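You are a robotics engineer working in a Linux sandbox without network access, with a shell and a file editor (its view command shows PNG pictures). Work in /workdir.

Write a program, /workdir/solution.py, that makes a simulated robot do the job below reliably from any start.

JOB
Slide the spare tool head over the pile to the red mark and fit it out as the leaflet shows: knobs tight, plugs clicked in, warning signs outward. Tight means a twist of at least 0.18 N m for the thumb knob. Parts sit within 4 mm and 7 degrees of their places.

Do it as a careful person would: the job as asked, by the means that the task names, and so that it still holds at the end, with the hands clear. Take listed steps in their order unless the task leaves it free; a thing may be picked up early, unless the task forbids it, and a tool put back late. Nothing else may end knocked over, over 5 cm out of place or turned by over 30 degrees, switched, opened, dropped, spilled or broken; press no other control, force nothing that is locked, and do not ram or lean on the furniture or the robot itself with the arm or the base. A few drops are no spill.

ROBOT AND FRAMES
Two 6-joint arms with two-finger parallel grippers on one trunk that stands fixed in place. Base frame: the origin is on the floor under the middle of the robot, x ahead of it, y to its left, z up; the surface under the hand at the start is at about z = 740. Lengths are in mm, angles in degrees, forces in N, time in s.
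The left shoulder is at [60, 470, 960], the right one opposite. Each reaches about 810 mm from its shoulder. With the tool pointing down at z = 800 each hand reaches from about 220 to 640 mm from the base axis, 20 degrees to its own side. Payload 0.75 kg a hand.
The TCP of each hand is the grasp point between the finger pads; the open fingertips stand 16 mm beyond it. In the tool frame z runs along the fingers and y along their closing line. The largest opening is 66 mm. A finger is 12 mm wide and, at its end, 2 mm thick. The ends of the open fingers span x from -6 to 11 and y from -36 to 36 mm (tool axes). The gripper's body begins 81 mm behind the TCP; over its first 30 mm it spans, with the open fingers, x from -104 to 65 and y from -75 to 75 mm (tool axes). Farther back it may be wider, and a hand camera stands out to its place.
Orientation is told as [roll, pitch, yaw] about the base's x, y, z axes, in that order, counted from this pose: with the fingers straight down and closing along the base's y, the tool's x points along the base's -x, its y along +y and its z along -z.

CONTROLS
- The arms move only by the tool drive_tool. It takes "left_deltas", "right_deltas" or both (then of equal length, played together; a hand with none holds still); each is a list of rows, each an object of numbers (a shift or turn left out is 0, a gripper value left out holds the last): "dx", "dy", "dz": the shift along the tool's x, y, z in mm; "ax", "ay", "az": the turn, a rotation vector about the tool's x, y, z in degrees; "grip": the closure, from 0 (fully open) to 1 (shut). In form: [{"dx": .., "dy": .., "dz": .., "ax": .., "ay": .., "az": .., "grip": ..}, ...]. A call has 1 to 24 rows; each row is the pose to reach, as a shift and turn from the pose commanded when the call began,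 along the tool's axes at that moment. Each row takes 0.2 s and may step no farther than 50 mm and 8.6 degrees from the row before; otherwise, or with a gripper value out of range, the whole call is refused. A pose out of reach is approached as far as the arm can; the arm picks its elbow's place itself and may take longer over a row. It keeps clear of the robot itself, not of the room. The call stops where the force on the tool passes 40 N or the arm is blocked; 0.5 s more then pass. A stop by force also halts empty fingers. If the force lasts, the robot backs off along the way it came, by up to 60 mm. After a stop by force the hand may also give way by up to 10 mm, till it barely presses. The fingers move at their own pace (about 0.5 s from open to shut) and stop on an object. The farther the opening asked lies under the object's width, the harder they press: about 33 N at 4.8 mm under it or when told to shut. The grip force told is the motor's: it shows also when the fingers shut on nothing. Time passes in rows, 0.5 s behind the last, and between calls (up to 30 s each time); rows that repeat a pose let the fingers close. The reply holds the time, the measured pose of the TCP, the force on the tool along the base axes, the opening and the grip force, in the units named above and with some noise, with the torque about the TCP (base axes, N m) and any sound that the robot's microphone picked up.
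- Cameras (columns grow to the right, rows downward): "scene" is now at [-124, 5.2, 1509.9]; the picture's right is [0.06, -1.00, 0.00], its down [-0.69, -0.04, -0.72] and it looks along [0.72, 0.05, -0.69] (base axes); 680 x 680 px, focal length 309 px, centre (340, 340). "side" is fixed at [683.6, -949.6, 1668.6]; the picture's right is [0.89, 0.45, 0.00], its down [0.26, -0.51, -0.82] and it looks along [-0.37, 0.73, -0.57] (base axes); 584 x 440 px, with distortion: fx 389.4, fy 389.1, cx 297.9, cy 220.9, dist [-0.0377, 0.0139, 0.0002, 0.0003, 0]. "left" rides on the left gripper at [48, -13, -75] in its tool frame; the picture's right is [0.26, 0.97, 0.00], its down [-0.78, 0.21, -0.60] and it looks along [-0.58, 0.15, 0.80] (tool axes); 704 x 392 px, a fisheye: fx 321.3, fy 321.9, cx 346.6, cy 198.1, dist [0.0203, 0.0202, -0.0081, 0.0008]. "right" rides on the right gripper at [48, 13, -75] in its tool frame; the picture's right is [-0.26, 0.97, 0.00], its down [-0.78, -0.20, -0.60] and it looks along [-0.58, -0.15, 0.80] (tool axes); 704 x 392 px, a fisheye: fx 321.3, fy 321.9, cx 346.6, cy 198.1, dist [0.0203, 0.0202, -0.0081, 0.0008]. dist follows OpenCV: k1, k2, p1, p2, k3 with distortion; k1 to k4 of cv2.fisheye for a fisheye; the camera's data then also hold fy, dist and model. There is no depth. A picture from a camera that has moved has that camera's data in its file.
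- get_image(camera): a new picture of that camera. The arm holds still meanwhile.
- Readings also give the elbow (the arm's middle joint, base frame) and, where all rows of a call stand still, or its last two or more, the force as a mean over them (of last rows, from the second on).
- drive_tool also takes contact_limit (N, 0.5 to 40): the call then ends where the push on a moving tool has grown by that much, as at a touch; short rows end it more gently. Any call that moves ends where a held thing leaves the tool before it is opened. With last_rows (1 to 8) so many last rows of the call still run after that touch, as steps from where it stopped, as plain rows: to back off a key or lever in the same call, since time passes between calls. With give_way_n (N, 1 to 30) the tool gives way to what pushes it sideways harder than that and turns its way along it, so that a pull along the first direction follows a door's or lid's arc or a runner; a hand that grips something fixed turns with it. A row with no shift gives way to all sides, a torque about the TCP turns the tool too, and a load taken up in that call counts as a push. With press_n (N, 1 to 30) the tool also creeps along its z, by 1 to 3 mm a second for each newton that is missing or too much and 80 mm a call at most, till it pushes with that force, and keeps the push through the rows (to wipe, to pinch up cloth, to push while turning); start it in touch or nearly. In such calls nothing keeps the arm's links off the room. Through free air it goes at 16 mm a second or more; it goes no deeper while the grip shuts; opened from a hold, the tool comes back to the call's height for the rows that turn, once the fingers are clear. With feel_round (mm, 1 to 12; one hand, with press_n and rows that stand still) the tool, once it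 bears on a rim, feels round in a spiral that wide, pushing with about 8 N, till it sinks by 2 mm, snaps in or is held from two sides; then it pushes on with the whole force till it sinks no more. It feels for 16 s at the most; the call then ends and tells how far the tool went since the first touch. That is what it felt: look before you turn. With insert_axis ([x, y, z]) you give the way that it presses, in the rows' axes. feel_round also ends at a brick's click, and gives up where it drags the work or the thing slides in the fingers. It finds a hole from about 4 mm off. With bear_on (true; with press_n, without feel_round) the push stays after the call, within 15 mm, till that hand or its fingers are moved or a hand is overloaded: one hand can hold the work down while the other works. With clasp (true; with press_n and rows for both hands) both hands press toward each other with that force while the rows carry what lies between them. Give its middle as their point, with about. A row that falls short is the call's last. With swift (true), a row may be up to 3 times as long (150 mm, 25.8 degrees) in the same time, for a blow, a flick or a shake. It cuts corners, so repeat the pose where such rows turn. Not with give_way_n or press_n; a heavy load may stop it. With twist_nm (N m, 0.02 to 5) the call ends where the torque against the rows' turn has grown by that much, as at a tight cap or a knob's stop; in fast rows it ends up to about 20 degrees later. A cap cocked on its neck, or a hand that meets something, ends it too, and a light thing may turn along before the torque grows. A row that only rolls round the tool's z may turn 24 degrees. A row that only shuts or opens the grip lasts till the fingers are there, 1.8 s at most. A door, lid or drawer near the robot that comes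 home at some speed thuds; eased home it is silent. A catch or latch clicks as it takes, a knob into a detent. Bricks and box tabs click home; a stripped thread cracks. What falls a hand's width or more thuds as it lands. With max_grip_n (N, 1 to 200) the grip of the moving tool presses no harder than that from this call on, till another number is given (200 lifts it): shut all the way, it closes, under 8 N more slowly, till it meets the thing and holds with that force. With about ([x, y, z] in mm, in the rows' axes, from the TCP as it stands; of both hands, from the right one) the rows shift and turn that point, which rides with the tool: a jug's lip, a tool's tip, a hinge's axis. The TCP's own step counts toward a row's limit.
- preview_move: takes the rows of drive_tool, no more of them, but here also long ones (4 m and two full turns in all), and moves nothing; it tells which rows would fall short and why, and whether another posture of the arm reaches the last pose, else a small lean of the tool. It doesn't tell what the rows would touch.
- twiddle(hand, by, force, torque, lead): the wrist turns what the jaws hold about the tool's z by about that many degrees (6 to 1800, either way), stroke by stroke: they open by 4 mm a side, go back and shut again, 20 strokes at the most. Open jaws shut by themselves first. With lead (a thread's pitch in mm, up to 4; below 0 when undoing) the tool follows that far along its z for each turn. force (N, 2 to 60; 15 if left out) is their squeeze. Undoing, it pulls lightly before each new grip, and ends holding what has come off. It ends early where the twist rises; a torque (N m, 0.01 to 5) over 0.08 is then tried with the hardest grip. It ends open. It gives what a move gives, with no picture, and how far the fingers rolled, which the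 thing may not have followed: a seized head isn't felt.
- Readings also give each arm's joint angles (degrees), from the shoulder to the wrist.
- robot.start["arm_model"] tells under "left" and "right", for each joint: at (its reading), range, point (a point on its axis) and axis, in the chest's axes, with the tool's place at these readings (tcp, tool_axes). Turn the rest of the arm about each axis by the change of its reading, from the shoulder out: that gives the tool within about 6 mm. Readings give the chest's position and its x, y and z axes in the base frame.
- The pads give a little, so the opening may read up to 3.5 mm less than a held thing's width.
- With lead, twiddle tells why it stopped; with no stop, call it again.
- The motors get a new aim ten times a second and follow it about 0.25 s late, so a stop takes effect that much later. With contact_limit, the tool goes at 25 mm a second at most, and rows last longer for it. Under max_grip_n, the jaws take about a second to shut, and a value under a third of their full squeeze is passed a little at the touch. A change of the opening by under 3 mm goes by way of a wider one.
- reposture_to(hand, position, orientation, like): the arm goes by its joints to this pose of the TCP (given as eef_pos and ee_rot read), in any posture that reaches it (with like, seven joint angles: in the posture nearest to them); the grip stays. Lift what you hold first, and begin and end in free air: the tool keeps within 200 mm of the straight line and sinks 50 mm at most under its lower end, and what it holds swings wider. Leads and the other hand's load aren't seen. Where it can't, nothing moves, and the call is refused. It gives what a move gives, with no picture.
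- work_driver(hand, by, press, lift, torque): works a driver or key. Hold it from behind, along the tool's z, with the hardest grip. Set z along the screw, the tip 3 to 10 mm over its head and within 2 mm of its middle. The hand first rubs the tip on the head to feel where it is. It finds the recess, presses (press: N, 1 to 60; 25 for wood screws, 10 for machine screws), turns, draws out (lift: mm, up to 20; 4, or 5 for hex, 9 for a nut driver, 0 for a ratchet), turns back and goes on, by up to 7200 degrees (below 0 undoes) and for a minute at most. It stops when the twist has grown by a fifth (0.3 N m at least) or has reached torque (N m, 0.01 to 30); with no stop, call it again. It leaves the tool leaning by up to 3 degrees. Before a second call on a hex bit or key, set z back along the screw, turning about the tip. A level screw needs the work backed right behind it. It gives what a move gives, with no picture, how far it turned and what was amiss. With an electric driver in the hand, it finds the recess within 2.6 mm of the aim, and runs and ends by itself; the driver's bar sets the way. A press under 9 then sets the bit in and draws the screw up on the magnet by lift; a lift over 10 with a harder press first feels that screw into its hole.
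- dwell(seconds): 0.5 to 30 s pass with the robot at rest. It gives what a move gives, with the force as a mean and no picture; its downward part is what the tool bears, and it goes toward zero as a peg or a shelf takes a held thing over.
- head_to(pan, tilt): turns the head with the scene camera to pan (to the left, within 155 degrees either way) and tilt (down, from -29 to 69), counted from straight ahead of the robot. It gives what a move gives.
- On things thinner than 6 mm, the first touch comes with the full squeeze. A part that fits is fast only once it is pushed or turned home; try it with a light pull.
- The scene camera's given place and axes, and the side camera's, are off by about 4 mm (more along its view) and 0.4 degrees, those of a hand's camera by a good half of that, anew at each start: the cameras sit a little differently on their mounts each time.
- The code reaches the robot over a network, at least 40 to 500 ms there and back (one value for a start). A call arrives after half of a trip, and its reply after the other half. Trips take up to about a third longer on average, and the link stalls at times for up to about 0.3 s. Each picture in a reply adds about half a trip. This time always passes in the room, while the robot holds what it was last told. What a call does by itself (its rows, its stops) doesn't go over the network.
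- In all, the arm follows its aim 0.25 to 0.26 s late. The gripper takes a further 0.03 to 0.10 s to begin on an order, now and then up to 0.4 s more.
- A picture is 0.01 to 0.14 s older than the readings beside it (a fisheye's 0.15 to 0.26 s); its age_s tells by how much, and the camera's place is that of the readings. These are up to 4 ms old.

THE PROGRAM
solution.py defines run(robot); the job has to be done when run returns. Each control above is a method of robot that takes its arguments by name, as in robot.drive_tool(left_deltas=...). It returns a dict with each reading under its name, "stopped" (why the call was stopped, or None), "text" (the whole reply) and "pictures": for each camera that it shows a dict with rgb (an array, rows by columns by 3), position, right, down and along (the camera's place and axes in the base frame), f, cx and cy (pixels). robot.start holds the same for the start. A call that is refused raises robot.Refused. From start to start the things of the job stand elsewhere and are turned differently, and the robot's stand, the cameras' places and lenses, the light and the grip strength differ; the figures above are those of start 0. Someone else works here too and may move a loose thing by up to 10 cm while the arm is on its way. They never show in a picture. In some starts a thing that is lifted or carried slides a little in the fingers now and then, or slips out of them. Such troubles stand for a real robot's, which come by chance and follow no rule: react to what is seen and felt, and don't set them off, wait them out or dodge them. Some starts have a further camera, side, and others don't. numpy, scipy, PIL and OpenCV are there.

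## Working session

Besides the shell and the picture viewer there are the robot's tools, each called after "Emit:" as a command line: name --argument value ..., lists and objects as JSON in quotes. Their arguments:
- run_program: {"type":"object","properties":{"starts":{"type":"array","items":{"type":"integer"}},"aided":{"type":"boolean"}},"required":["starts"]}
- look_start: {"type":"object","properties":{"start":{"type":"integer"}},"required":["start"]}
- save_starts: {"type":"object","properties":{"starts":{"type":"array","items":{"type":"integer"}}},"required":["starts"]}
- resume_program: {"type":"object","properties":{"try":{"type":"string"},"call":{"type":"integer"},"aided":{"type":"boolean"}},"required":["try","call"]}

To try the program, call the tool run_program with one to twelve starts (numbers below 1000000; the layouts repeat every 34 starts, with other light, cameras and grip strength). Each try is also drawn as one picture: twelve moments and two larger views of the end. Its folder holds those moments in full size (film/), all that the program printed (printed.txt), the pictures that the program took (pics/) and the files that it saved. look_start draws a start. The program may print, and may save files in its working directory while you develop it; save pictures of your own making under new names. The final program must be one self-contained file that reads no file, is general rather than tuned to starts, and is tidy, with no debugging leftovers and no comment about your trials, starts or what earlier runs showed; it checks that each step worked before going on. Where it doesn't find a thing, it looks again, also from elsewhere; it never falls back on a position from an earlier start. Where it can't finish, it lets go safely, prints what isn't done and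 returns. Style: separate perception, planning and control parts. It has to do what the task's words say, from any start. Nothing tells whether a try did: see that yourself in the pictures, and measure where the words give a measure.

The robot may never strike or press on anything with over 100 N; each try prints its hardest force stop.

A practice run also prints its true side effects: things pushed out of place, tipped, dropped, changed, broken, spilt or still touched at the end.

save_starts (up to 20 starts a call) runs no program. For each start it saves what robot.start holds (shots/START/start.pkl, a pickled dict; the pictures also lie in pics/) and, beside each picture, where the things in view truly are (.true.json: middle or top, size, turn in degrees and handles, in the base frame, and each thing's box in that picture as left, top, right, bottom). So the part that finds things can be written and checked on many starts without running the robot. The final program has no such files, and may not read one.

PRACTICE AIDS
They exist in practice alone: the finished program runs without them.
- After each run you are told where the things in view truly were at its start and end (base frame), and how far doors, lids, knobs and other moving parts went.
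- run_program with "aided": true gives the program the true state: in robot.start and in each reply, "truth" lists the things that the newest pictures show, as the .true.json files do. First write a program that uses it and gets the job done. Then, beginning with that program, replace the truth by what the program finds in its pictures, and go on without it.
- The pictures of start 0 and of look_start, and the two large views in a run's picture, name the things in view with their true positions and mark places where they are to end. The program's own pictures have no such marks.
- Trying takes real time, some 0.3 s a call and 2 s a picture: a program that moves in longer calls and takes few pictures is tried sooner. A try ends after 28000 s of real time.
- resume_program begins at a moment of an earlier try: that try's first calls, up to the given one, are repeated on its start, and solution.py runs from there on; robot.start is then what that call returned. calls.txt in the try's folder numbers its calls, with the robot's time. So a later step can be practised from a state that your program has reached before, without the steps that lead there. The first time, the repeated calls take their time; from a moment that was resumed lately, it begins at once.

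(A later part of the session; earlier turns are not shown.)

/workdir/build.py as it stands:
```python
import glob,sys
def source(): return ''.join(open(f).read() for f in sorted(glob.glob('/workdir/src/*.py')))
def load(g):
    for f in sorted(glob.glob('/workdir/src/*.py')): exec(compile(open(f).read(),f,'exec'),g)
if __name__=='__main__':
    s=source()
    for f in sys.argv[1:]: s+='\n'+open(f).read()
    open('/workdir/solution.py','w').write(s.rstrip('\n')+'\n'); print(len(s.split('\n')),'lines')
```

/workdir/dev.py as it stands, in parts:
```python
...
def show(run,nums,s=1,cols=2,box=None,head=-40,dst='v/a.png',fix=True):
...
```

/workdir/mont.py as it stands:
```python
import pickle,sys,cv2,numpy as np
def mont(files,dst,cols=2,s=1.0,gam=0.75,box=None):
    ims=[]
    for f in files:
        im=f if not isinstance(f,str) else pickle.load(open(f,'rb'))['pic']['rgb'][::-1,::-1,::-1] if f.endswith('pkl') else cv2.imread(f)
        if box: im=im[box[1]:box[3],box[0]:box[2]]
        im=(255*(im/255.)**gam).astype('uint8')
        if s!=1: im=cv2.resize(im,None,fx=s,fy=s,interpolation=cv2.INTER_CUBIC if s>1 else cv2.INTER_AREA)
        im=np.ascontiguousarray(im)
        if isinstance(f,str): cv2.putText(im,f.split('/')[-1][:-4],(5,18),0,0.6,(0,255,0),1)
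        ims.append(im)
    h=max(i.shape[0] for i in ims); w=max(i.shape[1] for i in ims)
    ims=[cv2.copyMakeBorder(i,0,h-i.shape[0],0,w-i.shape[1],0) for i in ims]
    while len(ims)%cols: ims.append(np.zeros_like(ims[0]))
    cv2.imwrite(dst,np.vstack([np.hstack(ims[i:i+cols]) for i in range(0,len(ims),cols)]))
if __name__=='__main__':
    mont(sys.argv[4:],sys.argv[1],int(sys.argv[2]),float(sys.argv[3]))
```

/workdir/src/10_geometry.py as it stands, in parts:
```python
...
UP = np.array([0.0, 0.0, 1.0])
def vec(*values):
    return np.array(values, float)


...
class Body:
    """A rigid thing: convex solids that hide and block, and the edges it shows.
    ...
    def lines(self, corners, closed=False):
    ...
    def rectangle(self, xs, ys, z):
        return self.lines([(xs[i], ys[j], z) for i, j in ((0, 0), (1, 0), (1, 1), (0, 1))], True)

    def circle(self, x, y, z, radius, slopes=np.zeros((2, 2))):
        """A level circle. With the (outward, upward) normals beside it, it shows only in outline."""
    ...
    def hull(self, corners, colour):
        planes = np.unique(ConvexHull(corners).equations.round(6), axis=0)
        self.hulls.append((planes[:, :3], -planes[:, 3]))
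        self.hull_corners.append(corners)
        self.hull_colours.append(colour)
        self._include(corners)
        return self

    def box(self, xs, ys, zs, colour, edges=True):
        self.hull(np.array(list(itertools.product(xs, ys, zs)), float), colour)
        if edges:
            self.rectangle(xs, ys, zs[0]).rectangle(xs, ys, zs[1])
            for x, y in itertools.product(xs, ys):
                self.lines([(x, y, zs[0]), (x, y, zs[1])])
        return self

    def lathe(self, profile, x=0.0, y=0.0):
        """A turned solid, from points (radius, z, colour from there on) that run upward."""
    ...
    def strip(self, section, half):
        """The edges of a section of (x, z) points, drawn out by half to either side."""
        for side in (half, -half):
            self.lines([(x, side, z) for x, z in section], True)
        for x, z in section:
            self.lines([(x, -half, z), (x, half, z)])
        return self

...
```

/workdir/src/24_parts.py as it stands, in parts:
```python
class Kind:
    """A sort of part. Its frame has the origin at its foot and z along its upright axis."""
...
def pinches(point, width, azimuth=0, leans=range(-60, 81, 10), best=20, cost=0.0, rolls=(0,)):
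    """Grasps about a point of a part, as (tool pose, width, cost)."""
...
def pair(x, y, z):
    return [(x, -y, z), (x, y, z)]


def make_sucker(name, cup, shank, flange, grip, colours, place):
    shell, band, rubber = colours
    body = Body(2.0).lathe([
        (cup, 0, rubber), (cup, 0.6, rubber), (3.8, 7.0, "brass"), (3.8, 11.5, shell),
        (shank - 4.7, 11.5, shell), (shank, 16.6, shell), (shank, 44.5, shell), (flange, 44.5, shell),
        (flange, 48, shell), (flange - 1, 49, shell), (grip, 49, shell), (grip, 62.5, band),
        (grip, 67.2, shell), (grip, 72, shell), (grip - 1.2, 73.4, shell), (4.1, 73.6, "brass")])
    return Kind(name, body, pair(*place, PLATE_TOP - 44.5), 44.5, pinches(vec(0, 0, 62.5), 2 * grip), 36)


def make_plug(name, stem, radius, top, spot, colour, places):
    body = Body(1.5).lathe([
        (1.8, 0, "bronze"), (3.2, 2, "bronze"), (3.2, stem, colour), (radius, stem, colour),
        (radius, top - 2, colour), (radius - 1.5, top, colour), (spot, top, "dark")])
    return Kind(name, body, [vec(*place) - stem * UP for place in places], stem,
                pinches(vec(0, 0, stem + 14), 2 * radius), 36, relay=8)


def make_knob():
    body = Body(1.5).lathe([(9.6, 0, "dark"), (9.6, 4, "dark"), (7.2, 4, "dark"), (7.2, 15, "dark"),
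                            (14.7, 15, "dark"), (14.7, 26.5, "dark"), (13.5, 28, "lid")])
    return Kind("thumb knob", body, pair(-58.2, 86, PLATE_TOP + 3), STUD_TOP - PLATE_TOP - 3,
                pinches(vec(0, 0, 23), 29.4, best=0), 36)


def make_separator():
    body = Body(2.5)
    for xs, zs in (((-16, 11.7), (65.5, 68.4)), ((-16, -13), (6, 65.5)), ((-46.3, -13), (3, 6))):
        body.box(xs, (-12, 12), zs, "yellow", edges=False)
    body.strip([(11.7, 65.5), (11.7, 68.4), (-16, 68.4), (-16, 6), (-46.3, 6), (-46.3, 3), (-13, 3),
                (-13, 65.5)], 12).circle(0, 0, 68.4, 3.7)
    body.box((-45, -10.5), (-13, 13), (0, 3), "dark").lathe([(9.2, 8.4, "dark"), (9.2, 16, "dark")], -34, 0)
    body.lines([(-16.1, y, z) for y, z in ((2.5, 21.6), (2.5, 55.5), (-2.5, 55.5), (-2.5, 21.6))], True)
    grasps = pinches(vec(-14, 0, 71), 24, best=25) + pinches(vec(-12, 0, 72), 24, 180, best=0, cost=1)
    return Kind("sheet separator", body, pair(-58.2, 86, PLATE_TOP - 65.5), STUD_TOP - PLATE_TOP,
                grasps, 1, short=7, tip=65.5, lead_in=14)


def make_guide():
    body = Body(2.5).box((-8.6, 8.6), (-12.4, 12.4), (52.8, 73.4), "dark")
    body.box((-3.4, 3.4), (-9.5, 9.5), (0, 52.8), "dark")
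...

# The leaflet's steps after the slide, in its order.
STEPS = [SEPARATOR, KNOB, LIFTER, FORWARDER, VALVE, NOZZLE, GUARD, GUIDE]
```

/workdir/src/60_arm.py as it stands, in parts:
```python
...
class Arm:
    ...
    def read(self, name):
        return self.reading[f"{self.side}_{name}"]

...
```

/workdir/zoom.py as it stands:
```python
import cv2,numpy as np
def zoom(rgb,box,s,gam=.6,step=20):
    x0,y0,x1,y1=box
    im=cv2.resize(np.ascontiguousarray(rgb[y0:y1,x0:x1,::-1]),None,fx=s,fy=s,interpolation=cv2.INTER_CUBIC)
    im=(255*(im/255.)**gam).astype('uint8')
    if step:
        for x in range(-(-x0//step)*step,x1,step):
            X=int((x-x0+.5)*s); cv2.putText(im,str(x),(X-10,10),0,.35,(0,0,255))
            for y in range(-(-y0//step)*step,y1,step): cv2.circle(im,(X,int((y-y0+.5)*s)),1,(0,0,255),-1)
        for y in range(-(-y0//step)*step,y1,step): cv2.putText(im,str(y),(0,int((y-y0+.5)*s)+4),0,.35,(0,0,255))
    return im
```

```bash
cd /workdir && cat dev.py tw.py truth.py p1.py; ls v | head -50; ls runs
```

```text
import build,pickle,os,sys,time,glob,json
build.load(globals())
from zoom import zoom
from mont import mont
np.set_printoptions(suppress=True,precision=2,linewidth=170)
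R0=np.diag([-1.,1,-1])
def cap(f):
    d=pickle.load(open(f,'rb')); v=View(d['pic']); v.state=d['state']; v.side=d['side']; v.truth=d.get('truth'); v.width=v.state[v.side+'_width']
    v.rtool=pose(v.state[v.side+'_eef_pos'],Rotation.from_euler('xyz',v.state[v.side+'_ee_rot'],degrees=True).as_matrix()@R0)
    v.mount=inverse(v.rtool)@v.read_pose; v.name=os.path.basename(f)[:-4]
    return v
def overlay(v,sets,box=(0,0,704,392),s=2,gam=.7,flip=True,step=0):
    box=[int(b) for b in box]; box=[max(box[0],0),max(box[1],0),min(box[2],704),min(box[3],392)]
    im=zoom(v.rgb,box,s,gam,step)
    for P,c in zip(sets,[(0,255,0),(255,0,255),(0,0,255),(255,255,0),(0,255,255)]*9):
        for u in (v.project(P) if P.shape[-1]==3 else P): cv2.circle(im,tuple(((u-box[:2]+.5)*s*16-8).astype(int)),int(12 if s<3 else 16 if s<5 else 28),c,-1,cv2.LINE_AA,4)
    return np.ascontiguousarray(im[::-1,::-1]) if flip else im
def around(v,P,m=15):
    u=v.project(P); return (*(u.min(0)-m),*(u.max(0)+m))
def sheet(ims,dst='v/a.png',cols=2): mont(ims,dst,cols,1,1)
def load(f):
    d=pickle.load(open(f,'rb')); P=d['pose']
    v=View(dict(rgb=d['rgb'],f=d['focal'][0],fy=d['focal'][1],cx=d['centre'][0],cy=d['centre'][1],dist=d['warp'],right=P[:3,0],down=P[:3,1],along=P[:3,2],position=P[:3,3]),d['width']); v.mount=d['mount']; v.d=d; v.name=os.path.basename(f)[:-4]; return v
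def caps(run,pat=''): return [load(f) for f in sorted(glob.glob(f'runs/{run}*/cap/*{pat}*.pkl'))]
KINDS={k.name:k for k in STEPS}
def show(run,nums,s=1,cols=2,box=None,head=-40,dst='v/a.png',fix=True):
    ims=[]
    for v in caps(run):
        if int(v.name[:3]) not in nums: continue
        sets=[np.zeros((0,3))]*2
        th=[(KINDS[v.d['kind']].body,v.d['where'])] if 'kind' in v.d else []
        if fix: sets=[visible_edges(v,[(HEAD,pose((0,head,0)))],v.fingers()+th)[0],visible_edges(v,[(FRAME,np.eye(4)),(RACKS,np.eye(4))],v.fingers()+th+[(HEAD,pose((0,head,0)))])[0]]
        if th: sets.append(visible_edges(v,th,v.fingers())[0])
        im=overlay(v,sets,box or (0,0,704,392),s=s); cv2.putText(im,v.name,(5,18),0,.6,(0,255,255),2); ims.append(im)
    sheet(ims,dst,cols)
"truth -> parts in the fixture frame"
def truth_parts(T,org,g):
    pose,rot_z,rot_y,Part,np=g['pose'],g['rot_z'],g['rot_y'],g['Part'],g['np']; out=[]
    K={k.name:k for k in g['STEPS']}
    for t in T:
        if t['name'] not in K: continue
        k=K[t['name']]; c=np.array(t['centre'])-org; R=rot_z(t['yaw']+90)
        if t.get('tilt',0)>45: R=rot_z(t['yaw'])@rot_y(90)
        mid=np.array([-17. if k is g['SEPARATOR'] else 0,0,{'thumb knob':14,'vacuum valve':21,'blower nozzle':23,'sucker guard':24,'sheet separator':34.3}.get(k.name,37)])
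        P=pose(c-R@mid,R)
        if abs(P[2,3])<1.5 and t.get('tilt',0)<45: P[2,3]=0
        out.append(Part(k,P))
    return out
import json,glob
def things(s):
    out={}
    for f in sorted(glob.glob(f'/workdir/shots/{s}/pics/*.true.json')):
        for t in json.load(open(f))['things']:
            out[(t['name'],tuple(t['centre']))]=t
    return list(out.values())
from dev import *
from truth import things
from tw import truth_parts
from lay import ab
def setup(s):
    T=things(s); h=[t for t in T if t['name']=='spare tool head'][0]; org=np.array([h['centre'][0]+1,h['centre'][1]-1,740.])
    B=Bench(pose(-org)); B.parts=truth_parts(T,org,globals()); P=[]
    for side,y in(('left',470),('right',-470)):
        C=Calibration(Linkage((60,y,960)),pose((48,0,-75))); C.start_from(B.base); P.append(Planner(side,C,B))
    return B,P,org
def d(st): return f"{angle_between(st.tool[:3,2],-UP):.0f}/{heading(-st.tool[:2,0]):.0f}"
if __name__=='__main__':
  for s in map(int,sys.argv[1:]):
    B,P,org=setup(s); B.head=pose((0,-40,0)); t0=time.time(); out=[]
    for k in STEPS:
        while B.loose(k) and B.free_seats(k):
            r=plan_step(P,k)
            if not r: p=B.loose(k)[0]; n=B.free_seats(k)[0]; out.append(f"{ab[k.name]}{n}:FAIL{p.pose[:2,3].round()}")
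            else:
                p,n,ts=r; out.append(f"{ab[k.name]}{n}:"+'+'.join(f"{t.side[0]}{t.cost:.0f}({d(t.take)}>{d(t.put)})" if t.cost>4 else t.side[0] for t in ts))
            p.pose=B.seat(k,n); p.seat=n
    print(s,org[:2],f'{time.time()-t0:.0f}s',' '.join(out),flush=True)
a.png
b.png
m0.png
m1.png
002_start0
003_start18
004_start6
005_start0
006_start6
007_start17
007_start2
007_start9
008_start2
009_start2
010_start10
011_start10
012_start10
013_start10
014_start10
015_start10
016_start10
017_start10
018_start10
019_start13
019_start3
019_start9
```

View /workdir/start0/pics/000_scene.png

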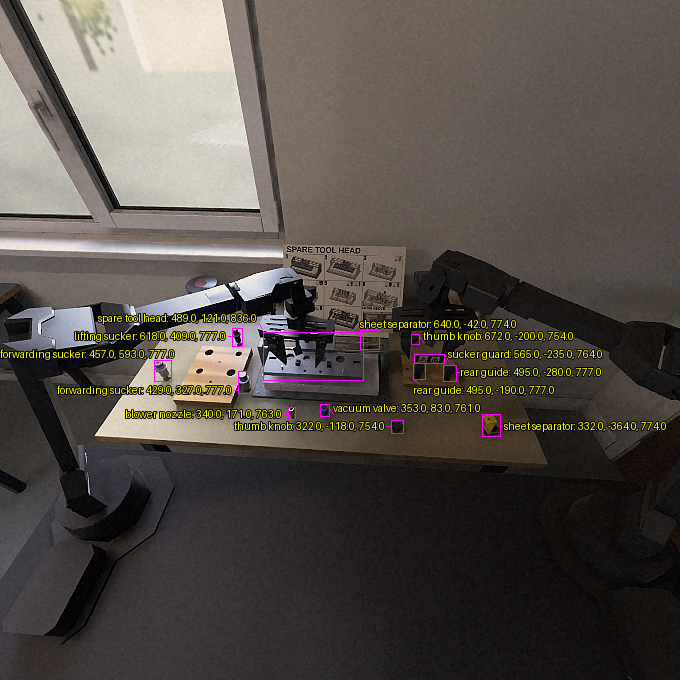

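```bash
cd /workdir && cat > src/22_fixture.py <<'EOF'


# The fixture, about the table point under the head. The frame and the racks are
# given about the head's first place, with x ahead and y to the left.
TRAVEL = 40.0                   # of the head, toward -y, from its first place to the mark
PLATE_TOP, CARRIAGE_TOP, STUD_TOP = 100.0, 111.9, 115.0
HANDLE = vec(46, 30, 138)


def make_head():
    head = Body(4.0)
    head.box((-70, 15.9), (-140, 140), (86, PLATE_TOP), "plate")
    head.box((16, 78.8), (-54.9, 54.9), (86, CARRIAGE_TOP), "plate", edges=False)
    head.rectangle((16, 78.8), (-54.9, 54.9), CARRIAGE_TOP).circle(46, -30, CARRIAGE_TOP, 4.3)
    head.lines([(70.3, 4, 114.6), (84.8, 0, 114.6), (70.3, -4, 114.6)], True)
    head.lathe([(7, CARRIAGE_TOP, "steel"), (7, 122.2, "steel"), (10.1, 122.2, "red"), (11.9, 126.3, "red"),
                (11.9, 147.6, "red"), (8.9, 152.2, "red")], *HANDLE[:2])
    for side in (1, -1):
        for x, y, radius in ((-8, 74, 13.4), (-10, 24, 10.4), (-58, 22, 4.3)):
            head.circle(x, side * y, PLATE_TOP, radius)
        head.rectangle((-20.9, -11.1), (side * 112.1, side * 133.9), PLATE_TOP)
        head.lathe([(2.4, PLATE_TOP, "steel"), (2.4, STUD_TOP, "steel")], -58.1, side * 86)
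        clip = [(-36 + x, side * y) for x, y in ((-7.4, 38.2), (-2.8, 38.2), (-2.8, 46.3), (2.8, 46.3),
                                                 (2.8, 38.2), (7.4, 38.2), (7.4, 50.9), (-7.4, 50.9))]
        for a, b in ((0, 2), (3, 5), (7, 3), (2, 6)):
            head.box(*zip(clip[a], clip[b]), (PLATE_TOP, 113.9), "dark", edges=False)
        for z in (PLATE_TOP, 113.9):
            head.lines([(*corner, z) for corner in clip], True)
        for corner in clip:
            head.lines([(*corner, PLATE_TOP), (*corner, 113.9)])
    return head


def make_frame():
    frame, middle = Body(9.0), -TRAVEL / 2

    def across(half):
        return middle - half, middle + half

    frame.box((-89.5, 95.5), across(204), (0, 9.8), "grey")
    frame.box((-64.9, 50.6), across(170), (9.8, 45.6), "paper")
    frame.box((78.3, 100.3), across(198.1), (108, 112.6), "paper")
    for side in (1, -1):
        frame.box((18.8, 99.3), (middle + side * 182.7, middle + side * 197.3), (9.8, 107.2), "grey")
    for x in (31, 62):
        frame.box((x - 5, x + 5), across(182), (91, 101), "steel", edges=False)
    frame.step = 4.0
    return frame.lines([(99.5, 9 - TRAVEL, 112.8), (83.3, -TRAVEL, 112.8), (99.5, -9 - TRAVEL, 112.8)])


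def make_racks():
    racks = Body(9.0)
    racks.box((-20, 100), (-440.2, -270.2), (0, 15.5), "wood")
    racks.box((-130.2, 89.4), (230.2, 400.4), (0, 27.7), "wood")
    return racks


HEAD, FRAME, RACKS = make_head(), make_frame(), make_racks()

# Room that the hand keeps out of: about the leaflet, and (in the base frame) the robot's trunk.
LEAFLET = Body(10.0).hull(vec(*[(x, y, z) for y in (-350, 170)
                                for x, z in ((150, 0), (290, 265), (430, 0))]), "paper")
TRUNK = Body(10.0).box((-200, 125), (-650, 650), (840, 925), "dark", edges=False)
TRUNK.box((-200, 200), (-160, 160), (0, 880), "dark", edges=False)
EOF
python - <<'EOF'
import re
s=open('/workdir/src/24_parts.py').read()
a=s.index('def make_sucker'); b=s.index('# The leaflet')
new='''def make_sucker(name, cup, shank, flange, grip, colours, place):
    shell, band, rubber = colours
    body = Body(2.0).lathe([
        (cup, 0, rubber), (cup, 0.9, rubber), (4, 5.7, "brass"), (4, 12.5, shell),
        (shank - 4.25, 12.5, shell), (shank, 17.6, shell), (shank, 46.8, shell), (flange, 46.8, shell),
        (flange, 49.9, shell), (flange - 0.75, 50.6, shell), (grip, 50.6, shell), (grip, 63.9, band),
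        (grip, 69, shell), (grip, 71.6, shell), (grip - 1, 72.9, shell), (4.1, 73.4, "brass")])
    return Kind(name, body, pair(*place, PLATE_TOP - 46.8), 46.8, pinches(vec(0, 0, 63), 2 * grip), 36)


def make_plug(name, stem, radius, spot, colour, places):
    top = stem + 22.4
    body = Body(1.5).lathe([
        (2.6, 0, "bronze"), (3.9, 2.3, "bronze"), (3.9, stem, colour), (radius, stem, colour),
        (radius, top - 1.75, colour), (radius - 1.1, top, colour), (spot, top + 0.35, "dark")])
    return Kind(name, body, [vec(*place) - stem * UP for place in places], stem,
                pinches(vec(0, 0, stem + 14), 2 * radius), 36, relay=8)


def make_knob():
    body = Body(1.5).lathe([(10, 0, "dark"), (10, 4.2, "dark"), (7.5, 4.2, "dark"), (7.5, 15.2, "dark"),
                            (15, 15.2, "dark"), (15, 25.7, "dark"), (13, 28.3, "lid")])
    return Kind("thumb knob", body, pair(-58.1, 86, PLATE_TOP + 3.2), STUD_TOP - PLATE_TOP - 3.2,
                pinches(vec(0, 0, 22), 30, best=0), 36)


def make_separator():
    body = Body(2.5)
    for xs, zs in (((-16.2, 10.9), (65.1, 68.6)), ((-16.2, -13.1), (7.1, 65.1)), ((-44.7, -13.1), (5, 7.1))):
        body.box(xs, (-11.85, 11.85), zs, "yellow", edges=False)
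    body.strip([(10.9, 65.1), (10.9, 68.6), (-16.2, 68.6), (-16.2, 7.1), (-44.7, 7.1), (-44.7, 5),
                (-13.1, 5), (-13.1, 65.1)], 11.85).circle(0, 0, 68.6, 3.9)
    body.box((-44.3, -9.6), (-13, 13), (0, 5), "dark").lathe([(9.4, 8.6, "dark"), (9.4, 15.8, "dark")], -34, 0)
    body.lines([(-16.3, y, z) for y, z in ((3.1, 22.2), (3.1, 54.8), (-3.1, 54.8), (-3.1, 22.2))], True)
    grasps = pinches(vec(-14, 0, 71), 24, best=25) + pinches(vec(-12, 0, 72), 24, 180, best=0, cost=1)
    return Kind("sheet separator", body, pair(-58.1, 86, PLATE_TOP - 65.3), STUD_TOP - PLATE_TOP,
                grasps, 1, short=7, tip=65.3, lead_in=14)


def make_guide():
    body = Body(2.5).box((-8.6, 8.6), (-12.6, 12.6), (52.1, 73.1), "dark")
    body.box((-3.75, 3.75), (-9.6, 9.6), (0, 52.1), "dark")
    grasps = (pinches(vec(0, 0, 66), 25.5, rolls=(0, -5, 5))
              + pinches(vec(0, 0, 66), 17.5, 90, rolls=(0, -5, 5)))
    return Kind("rear guide", body, pair(-16, 123, PLATE_TOP - 52.1), 52.1, grasps, 2, short=4, relay=8)


def make_guard():
    body = Body(3.0).box((-1.9, 1.9), (-44.9, 44.9), (0, 47), "dark")
    for side in (1, -1):
        body.lines([(-2, side * y, z) for y, z in
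                    ((6.1, 15.4), (32.1, 15.4), (32.1, 42.9), (6.1, 42.9))], True)
    grasps = [grasp for azimuth in (90, -90) for y in (0, -20, 20) for grasp in
              pinches(vec(0, y, 43), 4, azimuth, cost=abs(y) / 20, rolls=(0, -5, 5))]
    return Kind("sucker guard", body, [(-36, 0, PLATE_TOP)], 13.9, grasps, 1)


SEPARATOR, KNOB, GUIDE, GUARD = make_separator(), make_knob(), make_guide(), make_guard()
FORWARDER = make_sucker("forwarding sucker", 12, 12.5, 17, 11.7, ("pale", "green", "green"), (-8, 74))
LIFTER = make_sucker("lifting sucker", 9, 9.45, 14, 8.65, ("dark", "dark", "dark"), (-10, 24))
VALVE = make_plug("vacuum valve", 19.4, 12.1, 7.4, "blue", [(46, -30, CARRIAGE_TOP)])
NOZZLE = make_plug("blower nozzle", 23.7, 8.05, 4.9, "brass", pair(-58, 22, PLATE_TOP))
GRIP = Kind("red handle", Body(3).lathe([(12, -15, "red"), (12, 12, "red")]), [], 0, pinches(0 * UP, 24), 36)

'''
open('/workdir/src/24_parts.py','w').write(s[:a]+new+s[b:])
EOF
python p1.py 10 2 && python - <<'EOF'
from dev import *
show('019_start9',[1,2,7,8],s=1,cols=2,head=0)
EOF
```

```text
10 [490.  20.] 8s ss0:r ss1:l tk0:r tk1:r ls0:r ls1:l fs1:l fs0:l vv0:r bn0:l bn1:l sg0:r rg0:r rg1:r+l
2 [490.  20.] 15s ss0:r ss1:l tk0:r tk1:r ls1:l ls0:r fs1:l fs0:FAIL[125. 159.] vv0:l bn0:l bn1:l sg0:r rg0:r rg1:r+l
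```

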